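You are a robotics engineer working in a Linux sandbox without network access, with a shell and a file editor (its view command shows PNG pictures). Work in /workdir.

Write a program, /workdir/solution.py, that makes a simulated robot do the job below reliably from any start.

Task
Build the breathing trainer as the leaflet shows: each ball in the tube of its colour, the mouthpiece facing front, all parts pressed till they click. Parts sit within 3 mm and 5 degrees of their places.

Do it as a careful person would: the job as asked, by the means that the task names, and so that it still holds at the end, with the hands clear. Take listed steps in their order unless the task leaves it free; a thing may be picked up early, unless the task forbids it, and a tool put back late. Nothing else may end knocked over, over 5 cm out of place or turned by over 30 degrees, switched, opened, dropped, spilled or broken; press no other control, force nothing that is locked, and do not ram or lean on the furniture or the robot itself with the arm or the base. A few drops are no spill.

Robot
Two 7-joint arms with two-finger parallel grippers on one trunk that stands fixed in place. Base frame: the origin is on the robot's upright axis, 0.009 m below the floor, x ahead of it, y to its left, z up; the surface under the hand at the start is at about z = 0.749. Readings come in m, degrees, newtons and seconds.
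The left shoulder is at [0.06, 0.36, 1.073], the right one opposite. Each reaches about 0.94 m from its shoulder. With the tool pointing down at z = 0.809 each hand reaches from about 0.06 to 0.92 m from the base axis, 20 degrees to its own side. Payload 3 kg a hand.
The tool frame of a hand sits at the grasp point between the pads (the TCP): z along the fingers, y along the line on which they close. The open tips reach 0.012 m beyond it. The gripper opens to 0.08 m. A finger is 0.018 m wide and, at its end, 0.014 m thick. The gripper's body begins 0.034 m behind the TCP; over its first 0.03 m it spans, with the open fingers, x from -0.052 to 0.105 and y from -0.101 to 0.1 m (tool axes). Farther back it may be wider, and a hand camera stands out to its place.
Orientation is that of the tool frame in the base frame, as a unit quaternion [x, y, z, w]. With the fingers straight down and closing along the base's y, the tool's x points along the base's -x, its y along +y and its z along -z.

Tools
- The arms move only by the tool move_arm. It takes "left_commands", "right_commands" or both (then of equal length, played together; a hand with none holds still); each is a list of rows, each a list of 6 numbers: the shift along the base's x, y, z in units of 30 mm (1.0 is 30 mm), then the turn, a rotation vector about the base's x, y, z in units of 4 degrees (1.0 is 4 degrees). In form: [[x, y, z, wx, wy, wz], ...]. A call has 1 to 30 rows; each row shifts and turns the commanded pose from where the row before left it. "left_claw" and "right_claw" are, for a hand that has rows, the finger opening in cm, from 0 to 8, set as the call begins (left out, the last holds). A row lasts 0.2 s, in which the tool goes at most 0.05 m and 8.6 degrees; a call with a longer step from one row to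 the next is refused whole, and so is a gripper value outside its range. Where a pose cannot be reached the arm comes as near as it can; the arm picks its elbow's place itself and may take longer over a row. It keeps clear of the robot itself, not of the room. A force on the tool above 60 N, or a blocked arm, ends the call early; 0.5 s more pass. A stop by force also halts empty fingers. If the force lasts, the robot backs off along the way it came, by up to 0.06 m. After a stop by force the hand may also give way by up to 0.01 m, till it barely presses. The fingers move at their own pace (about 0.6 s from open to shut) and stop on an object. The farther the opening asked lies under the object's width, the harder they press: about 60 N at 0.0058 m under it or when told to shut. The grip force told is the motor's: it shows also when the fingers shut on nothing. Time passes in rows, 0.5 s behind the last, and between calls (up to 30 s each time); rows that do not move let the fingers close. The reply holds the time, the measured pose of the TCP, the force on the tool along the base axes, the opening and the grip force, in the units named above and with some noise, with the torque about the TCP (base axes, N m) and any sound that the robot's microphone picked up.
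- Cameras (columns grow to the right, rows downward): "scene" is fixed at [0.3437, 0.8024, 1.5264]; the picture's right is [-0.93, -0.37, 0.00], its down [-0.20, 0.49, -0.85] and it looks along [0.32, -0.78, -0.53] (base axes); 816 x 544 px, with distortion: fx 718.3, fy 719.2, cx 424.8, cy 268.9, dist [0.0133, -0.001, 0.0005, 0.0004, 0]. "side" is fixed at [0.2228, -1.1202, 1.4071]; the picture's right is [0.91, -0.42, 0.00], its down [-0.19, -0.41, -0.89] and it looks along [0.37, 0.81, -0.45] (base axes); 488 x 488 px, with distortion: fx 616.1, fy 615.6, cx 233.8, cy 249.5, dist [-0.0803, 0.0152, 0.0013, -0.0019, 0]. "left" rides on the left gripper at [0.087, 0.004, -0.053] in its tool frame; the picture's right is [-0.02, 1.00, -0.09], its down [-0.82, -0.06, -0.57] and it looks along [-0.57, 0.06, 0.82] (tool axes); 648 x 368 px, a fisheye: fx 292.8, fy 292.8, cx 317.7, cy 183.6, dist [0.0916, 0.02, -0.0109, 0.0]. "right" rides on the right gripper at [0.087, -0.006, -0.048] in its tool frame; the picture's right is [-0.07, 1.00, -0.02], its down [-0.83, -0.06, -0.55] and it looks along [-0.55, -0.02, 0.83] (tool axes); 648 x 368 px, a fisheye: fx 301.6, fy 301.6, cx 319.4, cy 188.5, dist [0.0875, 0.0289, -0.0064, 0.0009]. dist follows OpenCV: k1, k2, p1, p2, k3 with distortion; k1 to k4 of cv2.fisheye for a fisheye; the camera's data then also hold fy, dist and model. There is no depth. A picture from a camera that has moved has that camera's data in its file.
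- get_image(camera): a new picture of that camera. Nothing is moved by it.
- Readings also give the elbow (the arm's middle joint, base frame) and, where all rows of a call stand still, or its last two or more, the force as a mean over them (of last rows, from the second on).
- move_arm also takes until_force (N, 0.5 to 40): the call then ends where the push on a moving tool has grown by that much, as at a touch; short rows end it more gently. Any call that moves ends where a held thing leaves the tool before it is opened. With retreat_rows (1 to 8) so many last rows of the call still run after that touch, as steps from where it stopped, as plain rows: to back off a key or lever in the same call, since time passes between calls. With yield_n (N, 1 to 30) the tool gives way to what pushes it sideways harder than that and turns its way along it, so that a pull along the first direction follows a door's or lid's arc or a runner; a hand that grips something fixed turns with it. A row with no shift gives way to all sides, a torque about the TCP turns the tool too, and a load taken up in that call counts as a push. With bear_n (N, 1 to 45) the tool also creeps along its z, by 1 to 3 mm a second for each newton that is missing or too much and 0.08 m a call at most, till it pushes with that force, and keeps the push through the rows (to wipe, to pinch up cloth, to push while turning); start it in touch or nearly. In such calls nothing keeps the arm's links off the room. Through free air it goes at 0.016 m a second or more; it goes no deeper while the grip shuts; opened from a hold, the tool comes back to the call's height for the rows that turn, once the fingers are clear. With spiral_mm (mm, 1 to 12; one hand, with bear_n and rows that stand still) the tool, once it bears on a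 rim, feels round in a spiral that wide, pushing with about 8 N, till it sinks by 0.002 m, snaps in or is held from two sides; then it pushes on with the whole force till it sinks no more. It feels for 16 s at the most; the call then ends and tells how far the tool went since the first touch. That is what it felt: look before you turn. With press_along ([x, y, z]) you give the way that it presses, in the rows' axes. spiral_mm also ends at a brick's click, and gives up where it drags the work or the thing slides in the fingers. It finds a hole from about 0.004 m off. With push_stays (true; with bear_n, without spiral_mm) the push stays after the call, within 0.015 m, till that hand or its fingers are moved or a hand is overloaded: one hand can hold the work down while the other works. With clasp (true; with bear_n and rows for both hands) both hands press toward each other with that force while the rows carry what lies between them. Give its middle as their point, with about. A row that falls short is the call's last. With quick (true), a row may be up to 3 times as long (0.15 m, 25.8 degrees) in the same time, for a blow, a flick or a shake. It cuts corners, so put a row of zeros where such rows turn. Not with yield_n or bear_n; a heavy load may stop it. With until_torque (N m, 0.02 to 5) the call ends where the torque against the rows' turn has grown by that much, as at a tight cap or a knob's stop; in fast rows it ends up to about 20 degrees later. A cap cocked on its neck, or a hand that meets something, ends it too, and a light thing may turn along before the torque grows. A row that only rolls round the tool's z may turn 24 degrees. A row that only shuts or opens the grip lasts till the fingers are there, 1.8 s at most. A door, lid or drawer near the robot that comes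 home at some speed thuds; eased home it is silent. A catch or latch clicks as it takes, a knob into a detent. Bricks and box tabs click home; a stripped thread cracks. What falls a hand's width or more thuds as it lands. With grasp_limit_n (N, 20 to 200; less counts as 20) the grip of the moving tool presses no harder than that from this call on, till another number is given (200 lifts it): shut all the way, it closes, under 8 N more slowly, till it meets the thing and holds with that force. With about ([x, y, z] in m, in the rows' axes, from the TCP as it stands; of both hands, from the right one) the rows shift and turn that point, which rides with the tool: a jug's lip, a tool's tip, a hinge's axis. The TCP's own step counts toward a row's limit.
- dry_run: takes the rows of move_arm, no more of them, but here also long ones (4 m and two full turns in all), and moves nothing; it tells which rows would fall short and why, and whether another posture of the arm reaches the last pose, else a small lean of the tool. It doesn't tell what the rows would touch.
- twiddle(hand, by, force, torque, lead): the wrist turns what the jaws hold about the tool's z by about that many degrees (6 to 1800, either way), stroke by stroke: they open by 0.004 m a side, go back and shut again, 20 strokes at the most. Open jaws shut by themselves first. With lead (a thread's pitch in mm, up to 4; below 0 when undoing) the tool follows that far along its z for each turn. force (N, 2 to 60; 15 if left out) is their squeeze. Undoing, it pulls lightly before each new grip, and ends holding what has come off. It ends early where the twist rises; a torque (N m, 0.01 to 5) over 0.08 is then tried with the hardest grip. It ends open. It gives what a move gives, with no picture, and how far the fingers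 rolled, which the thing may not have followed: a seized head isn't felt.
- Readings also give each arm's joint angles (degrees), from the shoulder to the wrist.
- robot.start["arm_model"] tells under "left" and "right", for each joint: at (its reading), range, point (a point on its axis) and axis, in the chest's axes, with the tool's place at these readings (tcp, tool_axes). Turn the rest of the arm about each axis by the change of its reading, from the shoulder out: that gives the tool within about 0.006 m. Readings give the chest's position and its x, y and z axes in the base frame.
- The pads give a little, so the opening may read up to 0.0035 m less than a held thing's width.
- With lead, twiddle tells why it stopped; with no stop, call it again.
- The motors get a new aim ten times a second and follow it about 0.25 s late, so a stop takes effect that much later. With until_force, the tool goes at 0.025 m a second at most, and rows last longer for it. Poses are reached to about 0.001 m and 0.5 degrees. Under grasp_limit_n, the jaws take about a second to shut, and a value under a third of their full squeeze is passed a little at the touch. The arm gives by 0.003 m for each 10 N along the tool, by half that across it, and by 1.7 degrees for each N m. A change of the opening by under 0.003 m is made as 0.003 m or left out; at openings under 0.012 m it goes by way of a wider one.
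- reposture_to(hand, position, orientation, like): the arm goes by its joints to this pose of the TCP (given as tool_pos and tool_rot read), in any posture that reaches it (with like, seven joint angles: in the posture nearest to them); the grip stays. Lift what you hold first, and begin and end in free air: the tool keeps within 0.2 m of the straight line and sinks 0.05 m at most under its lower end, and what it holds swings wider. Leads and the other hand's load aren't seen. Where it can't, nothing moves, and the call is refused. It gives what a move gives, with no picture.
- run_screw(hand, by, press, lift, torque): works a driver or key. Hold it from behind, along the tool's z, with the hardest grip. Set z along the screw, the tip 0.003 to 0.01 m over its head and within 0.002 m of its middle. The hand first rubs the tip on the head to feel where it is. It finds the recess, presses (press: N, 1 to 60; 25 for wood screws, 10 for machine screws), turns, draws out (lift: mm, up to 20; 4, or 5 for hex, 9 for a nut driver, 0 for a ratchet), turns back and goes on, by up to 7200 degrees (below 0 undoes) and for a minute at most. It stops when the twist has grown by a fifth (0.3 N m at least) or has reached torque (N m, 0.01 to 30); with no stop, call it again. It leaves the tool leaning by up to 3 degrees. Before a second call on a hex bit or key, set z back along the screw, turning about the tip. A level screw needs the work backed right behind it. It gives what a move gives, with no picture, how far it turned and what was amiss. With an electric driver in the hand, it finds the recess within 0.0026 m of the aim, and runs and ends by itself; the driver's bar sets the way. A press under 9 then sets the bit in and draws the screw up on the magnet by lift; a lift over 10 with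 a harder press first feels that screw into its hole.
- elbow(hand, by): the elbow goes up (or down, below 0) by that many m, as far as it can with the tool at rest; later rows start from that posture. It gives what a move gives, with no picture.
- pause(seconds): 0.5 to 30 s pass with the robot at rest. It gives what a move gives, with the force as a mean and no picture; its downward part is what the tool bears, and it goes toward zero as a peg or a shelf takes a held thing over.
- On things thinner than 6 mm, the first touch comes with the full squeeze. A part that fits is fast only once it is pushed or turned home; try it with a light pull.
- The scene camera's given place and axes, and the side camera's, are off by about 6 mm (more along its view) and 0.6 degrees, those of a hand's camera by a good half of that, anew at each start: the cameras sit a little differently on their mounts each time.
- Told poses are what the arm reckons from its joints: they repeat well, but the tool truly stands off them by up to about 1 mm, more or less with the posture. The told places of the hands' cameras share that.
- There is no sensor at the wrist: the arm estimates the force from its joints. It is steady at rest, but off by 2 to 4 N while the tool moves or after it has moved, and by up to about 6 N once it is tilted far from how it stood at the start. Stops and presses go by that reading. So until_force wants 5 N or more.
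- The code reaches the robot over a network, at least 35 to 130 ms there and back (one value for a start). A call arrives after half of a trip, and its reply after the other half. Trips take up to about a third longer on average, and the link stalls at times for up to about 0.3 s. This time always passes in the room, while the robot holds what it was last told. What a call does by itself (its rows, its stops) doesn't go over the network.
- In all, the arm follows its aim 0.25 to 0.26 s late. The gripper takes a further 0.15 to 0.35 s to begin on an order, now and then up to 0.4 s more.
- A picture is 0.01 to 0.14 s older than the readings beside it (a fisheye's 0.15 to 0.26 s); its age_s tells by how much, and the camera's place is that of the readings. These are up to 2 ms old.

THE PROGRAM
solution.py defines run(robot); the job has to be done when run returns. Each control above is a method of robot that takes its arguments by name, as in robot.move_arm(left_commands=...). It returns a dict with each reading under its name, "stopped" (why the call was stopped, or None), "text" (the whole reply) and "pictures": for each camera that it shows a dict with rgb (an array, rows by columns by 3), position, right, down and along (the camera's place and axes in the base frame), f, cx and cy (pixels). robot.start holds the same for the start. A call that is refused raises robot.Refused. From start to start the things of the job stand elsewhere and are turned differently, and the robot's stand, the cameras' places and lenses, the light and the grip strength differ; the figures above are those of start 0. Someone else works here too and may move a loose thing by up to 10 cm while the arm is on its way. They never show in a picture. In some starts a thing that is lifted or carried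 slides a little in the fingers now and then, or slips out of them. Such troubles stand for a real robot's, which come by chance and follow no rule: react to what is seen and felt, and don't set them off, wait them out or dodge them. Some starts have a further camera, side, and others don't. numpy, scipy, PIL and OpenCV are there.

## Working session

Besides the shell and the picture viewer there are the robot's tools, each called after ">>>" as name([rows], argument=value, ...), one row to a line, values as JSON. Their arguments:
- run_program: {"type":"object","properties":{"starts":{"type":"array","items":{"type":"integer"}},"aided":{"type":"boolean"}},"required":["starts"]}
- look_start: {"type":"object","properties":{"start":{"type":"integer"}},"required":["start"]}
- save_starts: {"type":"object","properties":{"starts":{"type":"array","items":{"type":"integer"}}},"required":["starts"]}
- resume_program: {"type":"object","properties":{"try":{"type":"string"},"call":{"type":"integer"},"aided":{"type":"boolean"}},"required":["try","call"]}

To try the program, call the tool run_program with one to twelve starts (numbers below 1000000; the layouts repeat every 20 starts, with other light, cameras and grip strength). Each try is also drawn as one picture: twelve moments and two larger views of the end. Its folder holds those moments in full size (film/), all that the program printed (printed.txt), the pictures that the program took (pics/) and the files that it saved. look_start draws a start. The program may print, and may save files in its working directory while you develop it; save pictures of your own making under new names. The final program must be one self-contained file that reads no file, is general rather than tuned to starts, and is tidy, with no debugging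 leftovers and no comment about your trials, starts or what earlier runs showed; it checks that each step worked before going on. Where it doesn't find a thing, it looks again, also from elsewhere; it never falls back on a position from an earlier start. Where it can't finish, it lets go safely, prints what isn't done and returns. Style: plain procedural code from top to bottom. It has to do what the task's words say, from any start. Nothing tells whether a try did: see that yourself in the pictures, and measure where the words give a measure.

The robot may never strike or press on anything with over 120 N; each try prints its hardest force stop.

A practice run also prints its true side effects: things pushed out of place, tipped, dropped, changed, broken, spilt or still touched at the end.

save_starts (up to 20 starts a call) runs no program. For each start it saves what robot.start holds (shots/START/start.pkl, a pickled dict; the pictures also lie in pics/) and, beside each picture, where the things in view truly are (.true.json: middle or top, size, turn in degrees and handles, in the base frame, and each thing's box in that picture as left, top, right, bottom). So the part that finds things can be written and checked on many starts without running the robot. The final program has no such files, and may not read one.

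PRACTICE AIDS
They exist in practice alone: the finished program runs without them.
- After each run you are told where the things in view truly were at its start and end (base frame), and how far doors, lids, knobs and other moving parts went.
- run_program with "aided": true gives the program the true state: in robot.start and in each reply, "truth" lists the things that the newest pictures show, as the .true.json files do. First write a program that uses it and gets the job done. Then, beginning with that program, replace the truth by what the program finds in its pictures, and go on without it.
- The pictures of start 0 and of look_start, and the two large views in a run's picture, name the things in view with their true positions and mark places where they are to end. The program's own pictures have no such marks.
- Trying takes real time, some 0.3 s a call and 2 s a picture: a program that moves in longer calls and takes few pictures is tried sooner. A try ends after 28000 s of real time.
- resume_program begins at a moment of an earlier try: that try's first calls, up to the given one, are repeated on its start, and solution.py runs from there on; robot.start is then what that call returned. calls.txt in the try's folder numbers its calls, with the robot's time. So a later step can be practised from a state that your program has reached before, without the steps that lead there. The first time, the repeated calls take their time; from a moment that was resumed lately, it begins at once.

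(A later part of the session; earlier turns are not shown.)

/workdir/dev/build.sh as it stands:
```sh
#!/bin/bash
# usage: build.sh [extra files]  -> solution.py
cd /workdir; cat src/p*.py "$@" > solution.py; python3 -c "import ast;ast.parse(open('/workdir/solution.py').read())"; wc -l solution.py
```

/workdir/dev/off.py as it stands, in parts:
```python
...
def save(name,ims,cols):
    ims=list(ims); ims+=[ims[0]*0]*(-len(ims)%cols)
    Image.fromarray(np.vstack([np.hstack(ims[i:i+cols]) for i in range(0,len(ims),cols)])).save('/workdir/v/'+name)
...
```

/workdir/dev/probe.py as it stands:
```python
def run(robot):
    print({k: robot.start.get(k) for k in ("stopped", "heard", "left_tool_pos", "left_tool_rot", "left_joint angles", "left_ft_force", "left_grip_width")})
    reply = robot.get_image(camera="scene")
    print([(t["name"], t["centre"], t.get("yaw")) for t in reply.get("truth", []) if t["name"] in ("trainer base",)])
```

```bash
cd /workdir; cat dev/x_res.py; cat dev/res.sh; cat dev/harness.py; cat dev/x_fresh.py
```

```text
import glob
def _resume(robot,pats):
    c=[pickle.load(open(glob.glob('/workdir/runs/'+p+'*.pkl')[0],'rb')) for p in pats]
    job,TR,ex=min(c,key=lambda x:abs(x[0]['reading']['time']-robot.start['time']))
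    job['robot']=robot; job['shapes']=kit_shapes(job['order']); set_scale(job,job['scale']); _S['TR']=TR; job.setdefault('clicked',False); job.setdefault('misses',[]); job.setdefault('idle',np.zeros(3))
    job['reading']=dict(job['reading'],**robot.start); set_fitted(job,job['fitted']); call(job,'pause',seconds=.5); return job
def _run(robot):
    job=_resume(robot,PATS); left,middle,right=job['order']
    if not job['fitted']: persist(job,bring_base)
    for n in [c+k for k in(' tube',' ball') for c in(middle,left,right)]+['top','filter','mouthpiece']:
        if n not in job['fitted']:
            if not persist(job,fit_part,n): print('FAILED',n); break
            if ONE: break
    persist(job,free_hands)
#!/bin/bash
# dev/res.sh ONE pat...   builds a resume version
cd /workdir; one=$1; shift; (cat dev/harness.py dev/x_res.py; echo "ONE=$one; PATS='$*'.split()") > /tmp/xx.py; dev/build.sh /tmp/xx.py


# ======== DEV HARNESS
import pickle,time,traceback
np.set_printoptions(legacy='1.25')
TN={'base':'trainer base','top':'trainer top','filter':'breath filter','mouthpiece':'mouthpiece',**{c+' tube':c+' banded tube' for c in COLOURS},**{c+' ball':c+' ball' for c in COLOURS}}
_S=dict(n=0,TR={},job=None,depth=0,k=0); _F=open('trace.txt','w')
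def _log(*a): _F.write(f"{_S['n']:4d} "+' '*_S['depth']+' '.join(str(x) for x in a)+'\n'); _F.flush()
def _mm(v): return '('+' '.join(f'{1000*x:.1f}' for x in v)+')'
def _err(job,name):
    t=_S['TR'].get(TN[name])
    if not t or name not in job['poses']: return ''
    p=job['poses'][name]; s=f"err{_mm(middle_of(job,name)-t['centre'])}"
    if 'ball' not in name: s+=f" tilt {angle_between(p[:3,2],UP):.0f}/{t['tilt']}"
    if not job['models'][name]['round']: s+=f" yaw {heading(p[:3,0]):.0f}/{t['yaw']:.0f}"
    return s+(f" age{_S['n']-t['n']}" if _S['n']-t['n']>3 else '')
def _dump(job,tag,*extra):
    pickle.dump(({k:v for k,v in job.items() if k not in('robot','shapes','models')},_S['TR'],extra),open(f"d{_S['n']:04d}_{tag.replace(' ','_')}.pkl",'wb'))
_call=call
def call(job,control,**a):
    _S['job']=job; _S['n']+=1
    if _S['n']>2000 or _S['k']>10: _S['n']=_S['k']=0; raise GeneratorExit('abort')
    r=_call(job,control,**a)
    for t in r.get('truth',[]) if control=='get_image' else []: _S['TR'][t['name']]=dict(t,n=_S['n'])
    h='left' if 'left_commands' in a else 'right'
    if r.get('heard'): _log('heard',r['heard'],[round(force_on(job,h)[2]) for h in HANDS])
    if r.get('stopped'): _log('stopped',r['stopped'][11:80],_mm(tool_pose(job,h)[:3,3]))
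    if control=='reposture_to' or 'spiral_mm' in a: _log('!!',control,'spiral' if 'spiral_mm' in a else '')
    if control=='dry_run' and 'fall short' in r['text']: _log('dry',r['text'][:200].replace('\n',' '),joint_angles(job,h))
    return r
def _wrap(fn,before=None,after=None):
    f=globals()[fn]
    def g(job,*a,**k):
        t=time.process_time()
        if before: _log(fn,before(job,*a))
        _S['depth']+=1
        try: r=f(job,*a,**k)
        except Exception as e:
            if not hasattr(e,'seen'): e.seen=1; _S['k']+=1; _log('!! EXC in',fn,repr(e)[:200],[x.name for x in traceback.extract_tb(e.__traceback__)][1:6]); _dump(job,'exc')
            raise
        finally: _S['depth']-=1
        if after: _log(fn,'->',after(job,r,*a),f'[{time.process_time()-t:.0f}s]' if time.process_time()-t>4 else '')
        return r
    globals()[fn]=g
def _tool(T): return f'{_mm(T[:3,3])} lean {lean_of(T):.0f} yaw {yaw_of(T):.0f}'
for _f in('bring_base','free_hands'): _wrap(_f,lambda job:'')
_wrap('slide_trainer',lambda job,s:'!! '+str(len(s)))
_wrap('keep_off_edge',None,lambda job,r:round(edge_gap(job,job['poses']['base']),3))
for _f in('move_aside','make_room','drag','grip_in_place','stand_up','fit_part','hand_over','put_down'): _wrap(_f,lambda job,n,*a:n)
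_wrap('pick')
_wrap('calibrate_on_base',None,lambda job,r,a:[round(agreement(job,'base',job['poses']['base'],[v]),2) for v in r])
_wrap('survey',None,lambda job,r:(_dump(job,'survey'),f"scale {job['scale']:.3f}/{_S['TR'].get('trainer base',{'size':[0]})['size'][0]/.14:.3f} {job['order']} {_err(job,'base')} missing {[n for n in TN if n not in job['poses']]}")[1])
_wrap('feel_bench',lambda job:round(job['bench'],4),lambda job,r:f"{r} {job['bench']:.4f} {_S['TR'].get('trainer base',{}).get('foot_top_z')}")
_wrap('inspect',None,lambda job,r,n,l:(_dump(job,'inspect '+n,n,r),f"{n} {r[0]:.2f} at {_mm(r[1][:3,3])} tilt {angle_between(r[1][:3,2],UP):.0f} {_err(dict(job,poses={n:r[1]}),n)}")[1])
_wrap('plan_route',None,lambda job,r,n,g,m,*a:(_dump(job,'plan '+n,n,g,m),f"{n} "+(f"{r['cost']:.1f} {r['hand']} handover={bool(r['onward'])} at{_mm(r['grasp'][:3,3])} {_tool(job['poses'][n]@r['grasp'])}" if r else 'NONE'))[1])
_slid=slid_pose
def slid_pose(job,h,v):
    r=_slid(job,h,v); _S['slid']=r[0]; _dump(job,'hold '+job['held'][h]['name'],job['held'][h]['name'],h,v); return r
def _hold(job,r,h,v):
    n=job['held'][h]['name']; return f"{n} {agreement(job,n,job['poses'][n],v):.2f} w{opening(job,h)*1000:.1f} f{job['reading'][h+'_grasp_force']:.0f} {_err(job,n)} v{len(v)} slid {_S.pop('slid',0):.2f} {'ALARM' if r else ''}"
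_wrap('measure_hold',None,_hold)
_wrap('peek',None,lambda job,r,*a:len(r))
_wrap('check_base',None,lambda job,r,h,v:f"{agreement(job,'base',job['poses']['base'],v):.2f} n{sum(len(e['points']) for e in edges_in(job,v,'base',job['poses']['base'],2))} {_err(job,'base')}")
_wrap('search_tumbled',None,lambda job,r,n,*a:[round(x[0],2) for x in r[:2]])
_wrap('line_up',None,lambda job,r,h,*a:h+_tool(r))
_wrap('press',None,lambda job,r,h,l,lo,*a:f"limit {l:.0f} above lowest {1000*(tool_pose(job,h)[2,3]-lo):.1f} f {force_on(job,h)[2]:.0f}")
_wrap('insert',None,lambda job,r,*a:job['clicked'])
_wrap('press_home',None,lambda job,r,*a:job['clicked'])
_vt=view_trainer
def view_trainer(job,n):
    v=_S['v']=_vt(job,n); _dump(job,'seated '+n,n,v); return v
_wrap('seen_in_seat',None,lambda job,r,n:f"!! {n} NOT SEATED {_err(job,n)}" if r is None else f"{n} {agreement(job,n,r,_S['v']):.2f} off{_mm(unapply(job['poses'][n],r[:3,3]))} {angle_between(r[:3,2],UP):.0f} askew {wrap(heading(r[:3,0])-heading(job['poses']['base'][:3,0])):.1f} {_err(job,n)}")
_run=run
def run(robot):
    t=time.process_time()
    try: _run(robot)
    except GeneratorExit: print('ABORTED')
    job=_S['job']
    if 'truth' in robot.start:
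        call(job,'get_image',camera='scene'); b=_S['TR']['trainer base']; set_scale(job,b['size'][0]/.14)
        set_pose(job,'base',frame(turn(UP,b['yaw']),b['centre'][:2]+[b['foot_top_z'][0]]))
        _log('FINAL',*[n.replace(' ','')[:7]+_err(job,n)[3:] for n in job['fitted']])
    _log('cpu',round(time.process_time()-t))

_run0=_run
def _run(robot):
    pics={}
    for h in HANDS:
        r=robot.get_image(camera=h); pics.update(r['pictures'])
    s=dict(pickle.load(open('/workdir/shots/0/start.pkl','rb')),**robot.start)
    s['pictures']=pics
    robot.start=s
    _run0(robot)
```

```bash
cd /workdir; sed -n 318,358p runs/063_start146/calls.txt | tr '\n' ';'; python3 - <<'E'
from PIL import Image
a=Image.open('runs/063_start146/film/10_539s.png');b=Image.open('runs/063_start146/film/11_657s.png');print(a.size)
W=Image.new('RGB',(a.width*2,a.height));W.paste(a,(0,0));W.paste(b,(a.width,0));W.save('v/m.png')
E
```

```text
318 501.8 s dry_run;319 508.3 s move_arm;320 509.3 s move_arm;321 510.1 s move_arm;322 511.2 s move_arm;323 511.4 s dry_run;324 518.0 s move_arm;325 520.6 s move_arm;326 521.3 s move_arm;327 522.7 s pause;328 522.7 s get_image;329 524.8 s move_arm;330 526.3 s move_arm;331 527.5 s move_arm;332 528.5 s pause;333 529.9 s move_arm;334 531.2 s pause;335 531.3 s get_image;336 532.7 s dry_run;337 538.7 s move_arm;338 539.5 s move_arm;339 540.8 s pause;340 540.9 s get_image;341 543.3 s move_arm;342 544.6 s move_arm;343 546.2 s pause;344 547.4 s move_arm;345 547.9 s dry_run;346 553.9 s move_arm;347 555.0 s move_arm;348 556.6 s pause;349 557.8 s move_arm;350 558.0 s dry_run;351 559.6 s move_arm;352 560.7 s move_arm;353 562.3 s pause;354 563.5 s move_arm;355 563.8 s dry_run;356 565.1 s move_arm;357 566.2 s move_arm;358 567.8 s pause;(640, 400)
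```

View /workdir/v/m.png

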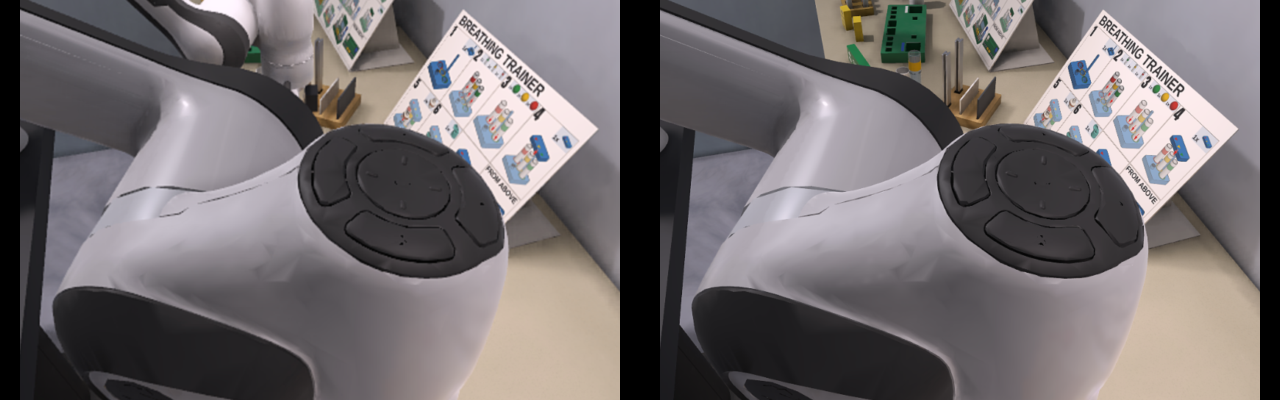

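```bash
cd /workdir; cat > solution.py <<'E'
import numpy as np
def run(robot):
    s=robot.start
    print(s.get('text','')[:900])
    for cam in ('left','side','scene','right'):
        try: r=robot.get_image(camera=cam)
        except Exception as e: print(e); continue
        for t in r.get('truth',[]):
            if any(k in t['name'] for k in('tube','base','rack','stand','block')): print(cam,t['name'],t['centre'],t['size'],t.get('yaw'),t.get('tilt'),t.get('foot_top_z'))
    r=robot.pause(seconds=1); print(r['left_tool_pos'],r['left_ft_force'])
E
```

```text
(no output)
```

>>> resume_program(try="063_start146", call=342, aided=true)

```text
start 146: the program ran to its end; ended at 547 s after 5 calls; force stops 0; side effects: bt tube yellow is still touched; picture: runs/064_start146/film.png
truly, at the start (base frame, m): trainer base middle [0.806, -0.146, 0.804], turned 12.0 degrees; red ball middle [0.723, -0.327, 0.768], turned 93.0 degrees; yellow ball middle [0.75, -0.305, 0.768], turned -7.0 degrees; green ball middle [0.732, -0.377, 0.765], turned -83.0 degrees; red banded tube middle [0.687, 0.063, 0.76], turned -29.0 degrees; yellow banded tube middle [0.659, -0.094, 0.799], turned -77.0 degrees; green banded tube middle [0.829, -0.026, 0.799], turned -85.0 degrees; trainer top middle [0.588, -0.168, 0.755], turned 18.0 degrees; breath filter middle [0.66, 0.009, 0.77], turned -109.0 degrees; mouthpiece middle [0.592, -0.323, 0.759], turned -89.0 degrees; white dust cap middle [0.57, 0.253, 0.753], turned -97.0 degrees; ball holder middle [0.744, -0.332, 0.751], turned -105.0 degrees; grooved post middle [0.778, 0.263, 0.83], turned -133.0 degrees; blue eye cup middle [0.558, 0.344, 0.764], turned -126.0 degrees; blue dust cap middle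 [0.632, 0.317, 0.753], turned -135.0 degrees; grooved post middle [0.823, 0.312, 0.83], turned -133.0 degrees
truly, at the end (base frame, m): trainer base middle [0.685, 0.03, 0.804], turned -90.0 degrees; red ball middle [0.723, -0.327, 0.768], turned 93.0 degrees; yellow ball middle [0.75, -0.305, 0.768], turned -7.0 degrees; green ball middle [0.732, -0.377, 0.765], turned -83.0 degrees; red banded tube middle [0.672, 0.212, 0.76], turned 150.0 degrees; yellow banded tube middle [0.699, 0.03, 0.811], turned 99.0 degrees; green banded tube middle [0.829, -0.026, 0.799], turned -85.0 degrees; trainer top middle [0.588, -0.168, 0.755], turned 18.0 degrees; breath filter middle [0.673, -0.244, 0.77], turned 162.0 degrees; mouthpiece middle [0.592, -0.323, 0.759], turned -89.0 degrees; grooved post middle [0.778, 0.263, 0.83], turned -133.0 degrees; small mirror middle [0.866, 0.228, 0.79], turned -133.0 degrees; picture plate middle [0.833, 0.257, 0.783], turned -133.0 degrees; white dust cap middle [0.57, 0.253, 0.753], turned -97.0 degrees; slotted block middle [0.832, 0.259, 0.758], turned -133.0 degrees; grooved post middle [0.823, 0.312, 0.83], turned -133.0 degrees
truly, parts that move: brown carton left bottom flap turns from 90 (shut) to 0 (open) degrees: 0 at the start, 0 to 0 on the way, 0 at the end; brown carton front bottom flap turns from 90 (shut) to 0 (open) degrees: 0 at the start, 0 to 0 on the way, 0 at the end
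0.028
left_grasp_force: 64.1
left_joint angles: [25.3, 43.0, 2.5, 84.4, -2.1, 52.4, 12.6]
left_elbow: [0.3081, 0.2389, 1.248]
right_tool_pos: [0.5595, -0.6, 1.0759]
right_tool_rot: [0.218, 0.976, -0.002, 0.002]
right_ft_force: [0.5, 2.5, -0.6]
right_ft_torque: [-0.29, 0.2, 0.0]
right_grip_width: 0.08
right_grasp_force: 0.0
right_joint angles: [-17.9, 0.7, -7.7, 116.9, -0.1, 62.1, -0.4]
right_elbow: [0.1381, -0.3971, 1.3879]
left joints allow a turn about the tool's z of: [240.0, -120.0]
chest position: [-0.0001, 0.0001, 1.073]
chest axes: [[1.0, 0.0, 0.0], [0.0, 1.0, 0.0], [0.0, 0.0, 1.0]]
stopped in row 1 (left hand): the force on the tool changed by as much as was asked; the commanded pose now lies on the ro
left trainer base [0.685, 0.03, 0.804] [0.143, 0.115, 0.118] -90.0 0 [0.745, 0.863]
left red banded tube [0.672, 0.212, 0.76] [0.03, 0.03, 0.107] 150.0 90 [0.745, 0.775]
left yellow banded tube [0.699, 0.03, 0.811] [0.03, 0.03, 0.107] 99.0 1 [0.757, 0.864]
left green banded tube [0.829, -0.026, 0.799] [0.03, 0.03, 0.107] -85.0 0 [0.745, 0.853]
left slotted block [0.832, 0.259, 0.758] [0.131, 0.123, 0.025] -133.0 0 [0.745, 0.77]
side trainer base [0.685, 0.03, 0.804] [0.143, 0.115, 0.118] -90.0 0 [0.745, 0.863]
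side red banded tube [0.672, 0.212, 0.76] [0.03, 0.03, 0.107] 150.0 90 [0.745, 0.775]
side yellow banded tube [0.699, 0.03, 0.811] [0.03, 0.03, 0.107] 99.0 1 [0.757, 0.864]
side green banded tube [0.829, -0.026, 0.799] [0.03, 0.03, 0.107] -85.0 0 [0.745, 0.853]
side slotted block [0.832, 0.259, 0.758] [0.131, 0.123, 0.025] -133.0 0 [0.745, 0.77]
scene trainer base [0.685, 0.03, 0.804] [0.143, 0.115, 0.118] -90.0 0 [0.745, 0.863]
scene red banded tube [0.672, 0.212, 0.76] [0.03, 0.03, 0.107] 150.0 90 [0.745, 0.775]
scene yellow banded tube [0.699, 0.03, 0.811] [0.03, 0.03, 0.107] 99.0 0 [0.757, 0.864]
scene green banded tube [0.829, -0.026, 0.799] [0.03, 0.03, 0.107] -85.0 0 [0.745, 0.853]
scene slotted block [0.832, 0.259, 0.758] [0.131, 0.123, 0.025] -133.0 0 [0.745, 0.77]
right trainer base [0.685, 0.03, 0.804] [0.143, 0.115, 0.118] -90.0 0 [0.745, 0.863]
right red banded tube [0.672, 0.212, 0.76] [0.03, 0.03, 0.107] 150.0 90 [0.745, 0.775]
right yellow banded tube [0.699, 0.03, 0.811] [0.03, 0.03, 0.107] 99.0 0 [0.757, 0.864]
right green banded tube [0.829, -0.026, 0.799] [0.03, 0.03, 0.107] -85.0 0 [0.745, 0.853]
right slotted block [0.832, 0.259, 0.758] [0.131, 0.123, 0.025] -133.0 0 [0.745, 0.77]
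[0.6999, 0.0301, 0.8735] [0.8, -0.7, 1.9]
```

>>> resume_program(try="063_start146", call=347, aided=true)

```text
start 146: the program ran to its end; ended at 557 s after 5 calls; force stops 0; side effects: bt tube yellow is still touched; picture: runs/065_start146/film.png
truly, at the start (base frame, m): trainer base middle [0.806, -0.146, 0.804], turned 12.0 degrees; red ball middle [0.723, -0.327, 0.768], turned 93.0 degrees; yellow ball middle [0.75, -0.305, 0.768], turned -7.0 degrees; green ball middle [0.732, -0.377, 0.765], turned -83.0 degrees; red banded tube middle [0.687, 0.063, 0.76], turned -29.0 degrees; yellow banded tube middle [0.659, -0.094, 0.799], turned -77.0 degrees; green banded tube middle [0.829, -0.026, 0.799], turned -85.0 degrees; trainer top middle [0.588, -0.168, 0.755], turned 18.0 degrees; breath filter middle [0.66, 0.009, 0.77], turned -109.0 degrees; mouthpiece middle [0.592, -0.323, 0.759], turned -89.0 degrees; white dust cap middle [0.57, 0.253, 0.753], turned -97.0 degrees; ball holder middle [0.744, -0.332, 0.751], turned -105.0 degrees; grooved post middle [0.778, 0.263, 0.83], turned -133.0 degrees; blue eye cup middle [0.558, 0.344, 0.764], turned -126.0 degrees; blue dust cap middle [0.632, 0.317, 0.753], turned -135.0 degrees; grooved post middle [0.823, 0.312, 0.83], turned -133.0 degrees
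truly, at the end (base frame, m): trainer base middle [0.685, 0.03, 0.804], turned -90.0 degrees; red ball middle [0.723, -0.327, 0.768], turned 93.0 degrees; yellow ball middle [0.75, -0.305, 0.768], turned -7.0 degrees; green ball middle [0.732, -0.377, 0.765], turned -83.0 degrees; red banded tube middle [0.672, 0.212, 0.76], turned 150.0 degrees; yellow banded tube middle [0.721, 0.33, 0.825], turned 72.0 degrees; green banded tube middle [0.829, -0.026, 0.799], turned -85.0 degrees; trainer top middle [0.588, -0.168, 0.755], turned 18.0 degrees; breath filter middle [0.673, -0.244, 0.77], turned 162.0 degrees; mouthpiece middle [0.592, -0.323, 0.759], turned -89.0 degrees; grooved post middle [0.778, 0.263, 0.83], turned -133.0 degrees; grooved post middle [0.823, 0.312, 0.83], turned -133.0 degrees; white eye cup middle [0.708, 0.427, 0.764], turned -104.0 degrees; blue dust cap middle [0.632, 0.317, 0.753], turned -135.0 degrees; picture plate middle [0.833, 0.257, 0.783], turned -133.0 degrees; slotted block middle [0.832, 0.259, 0.758], turned -133.0 degrees
7, 0.922, 0.002, -0.002]
left_ft_force: [-0.3, -0.7, 0.6]
left_ft_torque: [0.4, 0.1, 0.13]
left_grip_width: 0.0296
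left_grasp_force: 64.1
left_joint angles: [-0.8, 34.3, 3.7, 101.3, -3.3, 44.7, -41.0]
left_elbow: [0.3061, 0.3579, 1.288]
right_tool_pos: [0.5595, -0.6001, 1.0759]
right_tool_rot: [0.218, 0.976, -0.002, 0.002]
right_ft_force: [1.0, 0.9, -0.5]
right_ft_torque: [-0.21, 0.24, 0.04]
right_grip_width: 0.08
right_grasp_force: 0.0
right_joint angles: [-17.9, 0.7, -7.7, 116.9, -0.1, 62.1, -0.4]
right_elbow: [0.1381, -0.3971, 1.3879]
left joints allow a turn about the tool's z of: [190.0, -190.0]
chest position: [-0.0002, 0.0001, 1.073]
chest axes: [[1.0, 0.0, 0.0001], [0.0, 1.0, 0.0], [-0.0001, 0.0, 1.0]]
left trainer base [0.685, 0.03, 0.804] [0.143, 0.115, 0.118] -90.0 0 [0.745, 0.863]
left red banded tube [0.672, 0.212, 0.76] [0.03, 0.03, 0.107] 150.0 90 [0.745, 0.775]
left yellow banded tube [0.721, 0.33, 0.825] [0.03, 0.03, 0.107] 72.0 0 [0.771, 0.878]
left green banded tube [0.829, -0.026, 0.799] [0.03, 0.03, 0.107] -85.0 0 [0.745, 0.853]
left slotted block [0.832, 0.259, 0.758] [0.131, 0.123, 0.025] -133.0 0 [0.745, 0.77]
side trainer base [0.685, 0.03, 0.804] [0.143, 0.115, 0.118] -90.0 0 [0.745, 0.863]
side red banded tube [0.672, 0.212, 0.76] [0.03, 0.03, 0.107] 150.0 90 [0.745, 0.775]
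side yellow banded tube [0.721, 0.33, 0.825] [0.03, 0.03, 0.107] 72.0 0 [0.771, 0.878]
side green banded tube [0.829, -0.026, 0.799] [0.03, 0.03, 0.107] -85.0 0 [0.745, 0.853]
side slotted block [0.832, 0.259, 0.758] [0.131, 0.123, 0.025] -133.0 0 [0.745, 0.77]
scene trainer base [0.685, 0.03, 0.804] [0.143, 0.115, 0.118] -90.0 0 [0.745, 0.863]
scene red banded tube [0.672, 0.212, 0.76] [0.03, 0.03, 0.107] 150.0 90 [0.745, 0.775]
scene yellow banded tube [0.721, 0.33, 0.825] [0.03, 0.03, 0.107] 72.0 0 [0.771, 0.878]
scene green banded tube [0.829, -0.026, 0.799] [0.03, 0.03, 0.107] -85.0 0 [0.745, 0.853]
scene slotted block [0.832, 0.259, 0.758] [0.131, 0.123, 0.025] -133.0 0 [0.745, 0.77]
right trainer base [0.685, 0.03, 0.804] [0.143, 0.115, 0.118] -90.0 0 [0.745, 0.863]
right red banded tube [0.672, 0.212, 0.76] [0.03, 0.03, 0.107] 150.0 90 [0.745, 0.775]
right yellow banded tube [0.721, 0.33, 0.825] [0.03, 0.03, 0.107] 72.0 0 [0.771, 0.878]
right green banded tube [0.829, -0.026, 0.799] [0.03, 0.03, 0.107] -85.0 0 [0.745, 0.853]
right slotted block [0.832, 0.259, 0.758] [0.131, 0.123, 0.025] -133.0 0 [0.745, 0.77]
[0.7209, 0.3311, 0.865] [-0.3, -0.7, 0.5]
```

```bash
cd /workdir; cp solution.py dev/probe.py; cp dev/final_063.py solution.py
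```

```text
(no output)
```

```bash
cd /workdir; head -22 runs/064_start146/printed.txt | cut -c1-300 | grep -v right_; echo ----; head -22 runs/065_start146/printed.txt | cut -c1-300| grep -v right_; ls runs/064_start146/pics runs/065_start146/pics; python3 - <<'E'
from PIL import Image
import glob
fs=sorted(glob.glob('runs/064_start146/pics/*left.png'))[-1:]+sorted(glob.glob('runs/065_start146/pics/*left.png'))[-1:]+['runs/063_start146/pics/373_left.png','runs/063_start146/pics/379_left.png']
W=Image.new('RGB',(1296,736))
for i,f in enumerate(fs): W.paste(Image.open(f).rotate(180),((i%2)*648,(i//2)*368))
W.save('v/m.png')
E
```

```text
time: 544.6
left_tool_pos: [0.6998, 0.0301, 0.8735]
left_tool_rot: [0.136, 0.991, -0.001, 0.002]
left_ft_force: [0.9, -0.6, 2.2]
left_ft_torque: [0.16, 0.05, 0.16]
left_grip_width: 0.028
left_grasp_force: 64.1
left_joint angles: [25.3, 43.0, 2.5, 84.4, -2.1, 52.4, 12.6]
left_elbow: [0.3081, 0.2389, 1.248]
left joints allow a turn about the tool's z of: [240.0, -120.0]
chest position: [-0.0001, 0.0001, 1.073]
chest axes: [[1.0, 0.0, 0.0], [0.0, 1.0, 0.0], [0.0, 0.0, 1.0]]
stopped in row 1 (left hand): the force on the tool changed by as much as was asked; the commanded pose now lies on the ro
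left trainer base [0.685, 0.03, 0.804] [0.143, 0.115, 0.118] -90.0 0 [0.745, 0.863]
----
time: 555.0
left_tool_pos: [0.7209, 0.3311, 0.8649]
left_tool_rot: [0.387, 0.922, 0.002, -0.002]
left_ft_force: [-0.3, -0.7, 0.6]
left_ft_torque: [0.4, 0.1, 0.13]
left_grip_width: 0.0296
left_grasp_force: 64.1
left_joint angles: [-0.8, 34.3, 3.7, 101.3, -3.3, 44.7, -41.0]
left_elbow: [0.3061, 0.3579, 1.288]
left joints allow a turn about the tool's z of: [190.0, -190.0]
chest position: [-0.0002, 0.0001, 1.073]
chest axes: [[1.0, 0.0, 0.0001], [0.0, 1.0, 0.0], [-0.0001, 0.0, 1.0]]
left trainer base [0.685, 0.03, 0.804] [0.143, 0.115, 0.118] -90.0 0 [0.745, 0.863]
left red banded tube [0.672, 0.212, 0.76] [0.03, 0.03, 0.107] 150.0 90 [0.745, 0.775]
runs/064_start146/pics:
383_left.json
383_left.png
384_side.json
384_side.png
385_scene.json
385_scene.png
386_right.json
386_right.png

runs/065_start146/pics:
390_left.json
390_left.png
391_side.json
391_side.png
392_scene.json
392_scene.png
393_right.json
393_right.png
```

View /workdir/v/m.png

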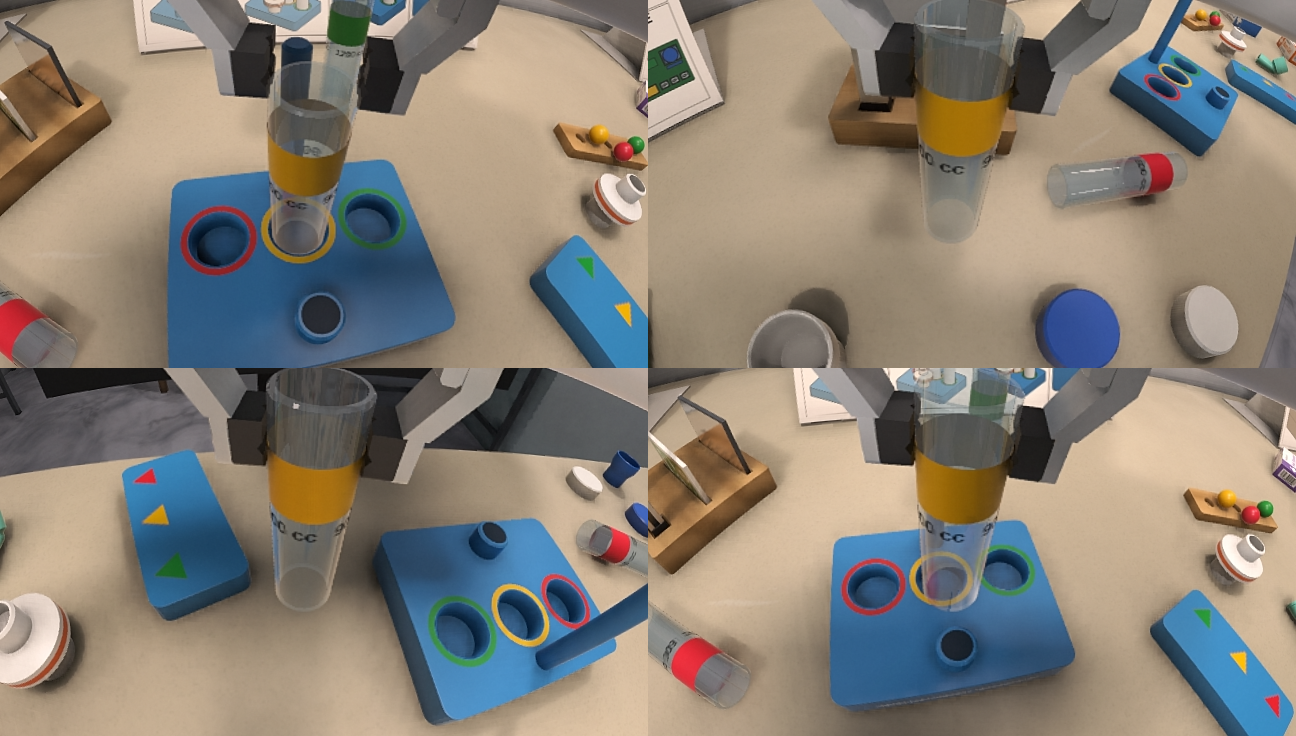

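```bash
cd /workdir; cat dev/s123.py; cat dev/off.py; cat dev/ed.py
```

```text
exec(open('/workdir/dev/off.py').read())
d='061_start123'
job,groups,close=resurvey(d); B=job['bench']
_,fs,load0=unaided(d)
N={int(os.path.basename(f).split('_')[0]):f for f in fs}
def load(n): return load0(N[n])
keys=list(N); SW=[]
for i,n in enumerate(keys):
    p=json.load(open(N[n])); q=np.array(p['position'])
    if n>300 and 'left' in N[n] and q[0]<.48 and q[1]>.36 and 1.07<q[2]<1.13 and abs(p['along'][1]-.06)<.06: SW.append(keys[i:i+8])
import pickle,time,sys,glob; sys.path.insert(0,"/workdir/dev")
for f in sorted(glob.glob('/workdir/src/p*.py')): exec(compile(open(f).read(),f,'exec'))
import cam
def offjob(start,pics):
    job=dict(reading=start,clicks=0,arms={h:read_arm(start,h) for h in HANDS},mounts={h:np.eye(4) for h in HANDS},gains={},poses={},bench=0.74,shapes=SH,lenses={})
    set_scale(job,1.0)
    for h in HANDS: job['lenses'][h]=np.linalg.inv(tool_pose(job,h))@make_view(job,h,pics[h])['told']
    return job
SH=kit_shapes(COLOURS)
TN={'base':'trainer base','top':'trainer top','filter':'breath filter','mouthpiece':'mouthpiece',**{c+' tube':c+' banded tube' for c in COLOURS},**{c+' ball':c+' ball' for c in COLOURS}}
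def draw(job,view,name,pose,n=260,half=None,txt=''):
    C=camera_pose(job,view); c=dict(view,position=C[:3,3],right=C[:3,0],down=C[:3,1],along=C[:3,2]); m=job['models'][name]
    im,pr=cam.zoom(c,apply(pose,m['middle']),half or m['radius']*1.15+.004,n,up=C[:3,1] if view['camera'] in HANDS else UP)
    for q in pr(outline(job,view,name,pose)[1]): cv2.circle(im,tuple(int(v*16) for v in q),10,(255,0,255),-1,cv2.LINE_AA,4)
    cv2.putText(im,txt,(2,12),0,.42,(255,255,0),1); return im
def loadlog(s):
    job,groups,cal,TR=pickle.load(open(sorted(glob.glob(f'/workdir/runs/01[012]_start{s}/log.pkl'))[-1],'rb'))
    job['shapes']=SH; job.setdefault('misses',[]); set_scale(job,job['scale']); return job,groups,cal,TR
def cloudpic(job,P,res=.0022):
    im=np.zeros((int(.75/res),int(1.45/res),3),np.uint8); P=P[np.argsort(P[:,2])]
    r=((1.15-P[:,0])/res).astype(int); c=((.68-P[:,1])/res).astype(int); ok=(r>=0)&(r<im.shape[0])&(c>=0)&(c<im.shape[1])
    col=cv2.applyColorMap((np.sqrt(np.clip((P[:,2]-job['bench'])/.3,0,1))*255).astype(np.uint8)[None],cv2.COLORMAP_TURBO)[0][:,::-1]
    im[r[ok],c[ok]]=col[ok]; d=cv2.dilate(im,np.ones((2,2))); return np.where(im.any(2,keepdims=True),im,d)
def loadcal(s):
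    job,groups,cal,TR,Ps=pickle.load(open(f'/workdir/v/cal{s}.pkl','rb')); job['shapes']=SH; job.setdefault('misses',[]); set_scale(job,job['scale']); return job,groups,cal,TR,Ps
LOGS=[0,1,2,3,5,7,9,11,13,14,16]
import json,os
from PIL import Image
def loadd(run,pat):
    f=sorted(glob.glob(f'/workdir/runs/{run:03d}_*/d{pat}*.pkl'))[0]
    job,TR,ex=pickle.load(open(f,'rb')); job['shapes']=SH; job.setdefault('misses',[]); set_scale(job,job['scale']); return job,TR,ex
def runviews(run,job):
    out=[]
    for f in sorted(glob.glob(f'/workdir/runs/{run:03d}_*/pics/*.json'),key=lambda f:int(os.path.basename(f).split('_')[0])):
        n,c=os.path.basename(f)[:-5].split('_')
        if int(n)==0 or c not in HANDS: continue
        p=json.load(open(f)); p['rgb']=np.array(Image.open(f[:-4]+'png').convert('RGB')); v=make_view(job,c,p)
        v['hands']={c:(v['told']@np.linalg.inv(job['lenses'][c]),.08)}; v['n']=int(n); out.append(v)
        if len(out)>=runviews.limit: break
    return out
runviews.limit=40
def save(name,ims,cols):
    ims=list(ims); ims+=[ims[0]*0]*(-len(ims)%cols)
    Image.fromarray(np.vstack([np.hstack(ims[i:i+cols]) for i in range(0,len(ims),cols)])).save('/workdir/v/'+name)
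np.set_printoptions(precision=3,suppress=True,linewidth=160,legacy='1.25')
def loadr(run,s,pat):
    f=sorted(glob.glob(f'/workdir/runs/{run:03d}_start{s}/d{pat}*.pkl'))[0]
    job,TR,ex=pickle.load(open(f,'rb')); job['shapes']=SH; job.setdefault('misses',[]); set_scale(job,job['scale']); return job,TR,ex
def unaided(d):
    """job and a picture loader from a try's saved pictures"""
    fs=sorted(glob.glob(f'/workdir/runs/{d}/pics/*.json'),key=lambda f:int(os.path.basename(f).split('_')[0]))
    fs=[f for f in fs if 'true' not in f]
    start=pickle.load(open(sorted(glob.glob('/workdir/shots/*/start.pkl'))[0],'rb'))
    class R: pass
    r=R(); r.start=start; job=start_job(r)
    def load(f):
        n,c=os.path.basename(f)[:-5].split('_')[:2]
        p=json.load(open(f)); p['rgb']=np.array(Image.open(f[:-4]+'png').convert('RGB')); v=make_view(job,c,p)
        v['hands']={c:(v['told']@np.linalg.inv(job['lenses'][c]),.08)} if c in HANDS else {}; v['n']=int(n); return v
    return job,[f for f in fs if not os.path.basename(f).startswith('000')],load
def resurvey(d):
    c=f'/workdir/v/sv_{d}.pkl'
    if os.path.exists(c):
        job,groups,close=pickle.load(open(c,'rb')); job['shapes']=SH; set_scale(job,job['scale']); return job,groups,close
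    job,fs,load=unaided(d); V=[load(f) for f in fs[:34]]; views=V[:24:3]; groups=[V[k:k+3] for k in range(0,24,3)]
    balance_colours(job,views); job['poses']={'base':search(job,'base',views)[0][1]}
    calibrate(job,views,(8,8,6,4,3),.02); close=V[24:34]
    job['poses']={'base':search(job,'base',close[-5:])[0][1]}; calibrate(job,close,(12,10,7,4,3,2,2),.02)
    base=job['poses']['base']; map_bench(job,groups); set_pose(job,'base',base)
    pickle.dump(({k:v for k,v in job.items() if k not in('robot','shapes','models')},groups,close),open(c,'wb')); return job,groups,close
DS=sorted(os.path.basename(f)[3:-4] for f in glob.glob('/workdir/v/sv_*.pkl') if '040_' not in f and '037_start40' not in f)
def truth(d):
    out={}
    for f in glob.glob(f"/workdir/shots/{d.split('start')[1]}/pics/*.true.json"):
        T=json.load(open(f)); T=T['things'] if isinstance(T,dict) else T
        for t in T:
            if 'centre' in t: out[(t['name'],tuple(np.round(t['centre'],2)))]=t
    return list(out.values())
def clouds_of(d,job,groups):
    c=f'/workdir/v/cl_{d}.pkl'
    if not os.path.exists(c): pickle.dump([apply(camera_pose(job,g[0]),stereo_points(job,g)) for g in groups],open(c,'wb'))
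    return pickle.load(open(c,'rb'))
import glob
def rep(old,new):
    hits=[f for f in sorted(glob.glob('/workdir/src/p*.py'))+['/workdir/dev/harness.py'] if old in open(f).read()]
    assert len(hits)==1 and open(hits[0]).read().count(old)==1,(hits,old)
    s=open(hits[0]).read().replace(old,new); open(hits[0],'w').write(s)
def fn(name,new):
    import re
    for f in sorted(glob.glob('/workdir/src/p*.py')):
        s=open(f).read(); m=re.search(r'^def '+name+r'\(.*?(?=^\S|\Z)',s.replace('def '+name+'(','def '+name+'(',1),re.S|re.M) if False else re.search(r'^def '+name+r'\([^\n]*\n(?:(?: [^\n]*)?\n)*',s,re.M)
        if m:
            body=new.strip('\n'); end=m.end()==len(s)
            s=s[:m.start()]+(body+('\n' if end else '\n\n\n') if body else '')+s[m.end():]
            open(f,'w').write(s.rstrip('\n')+'\n'); return
    raise KeyError(name)
```

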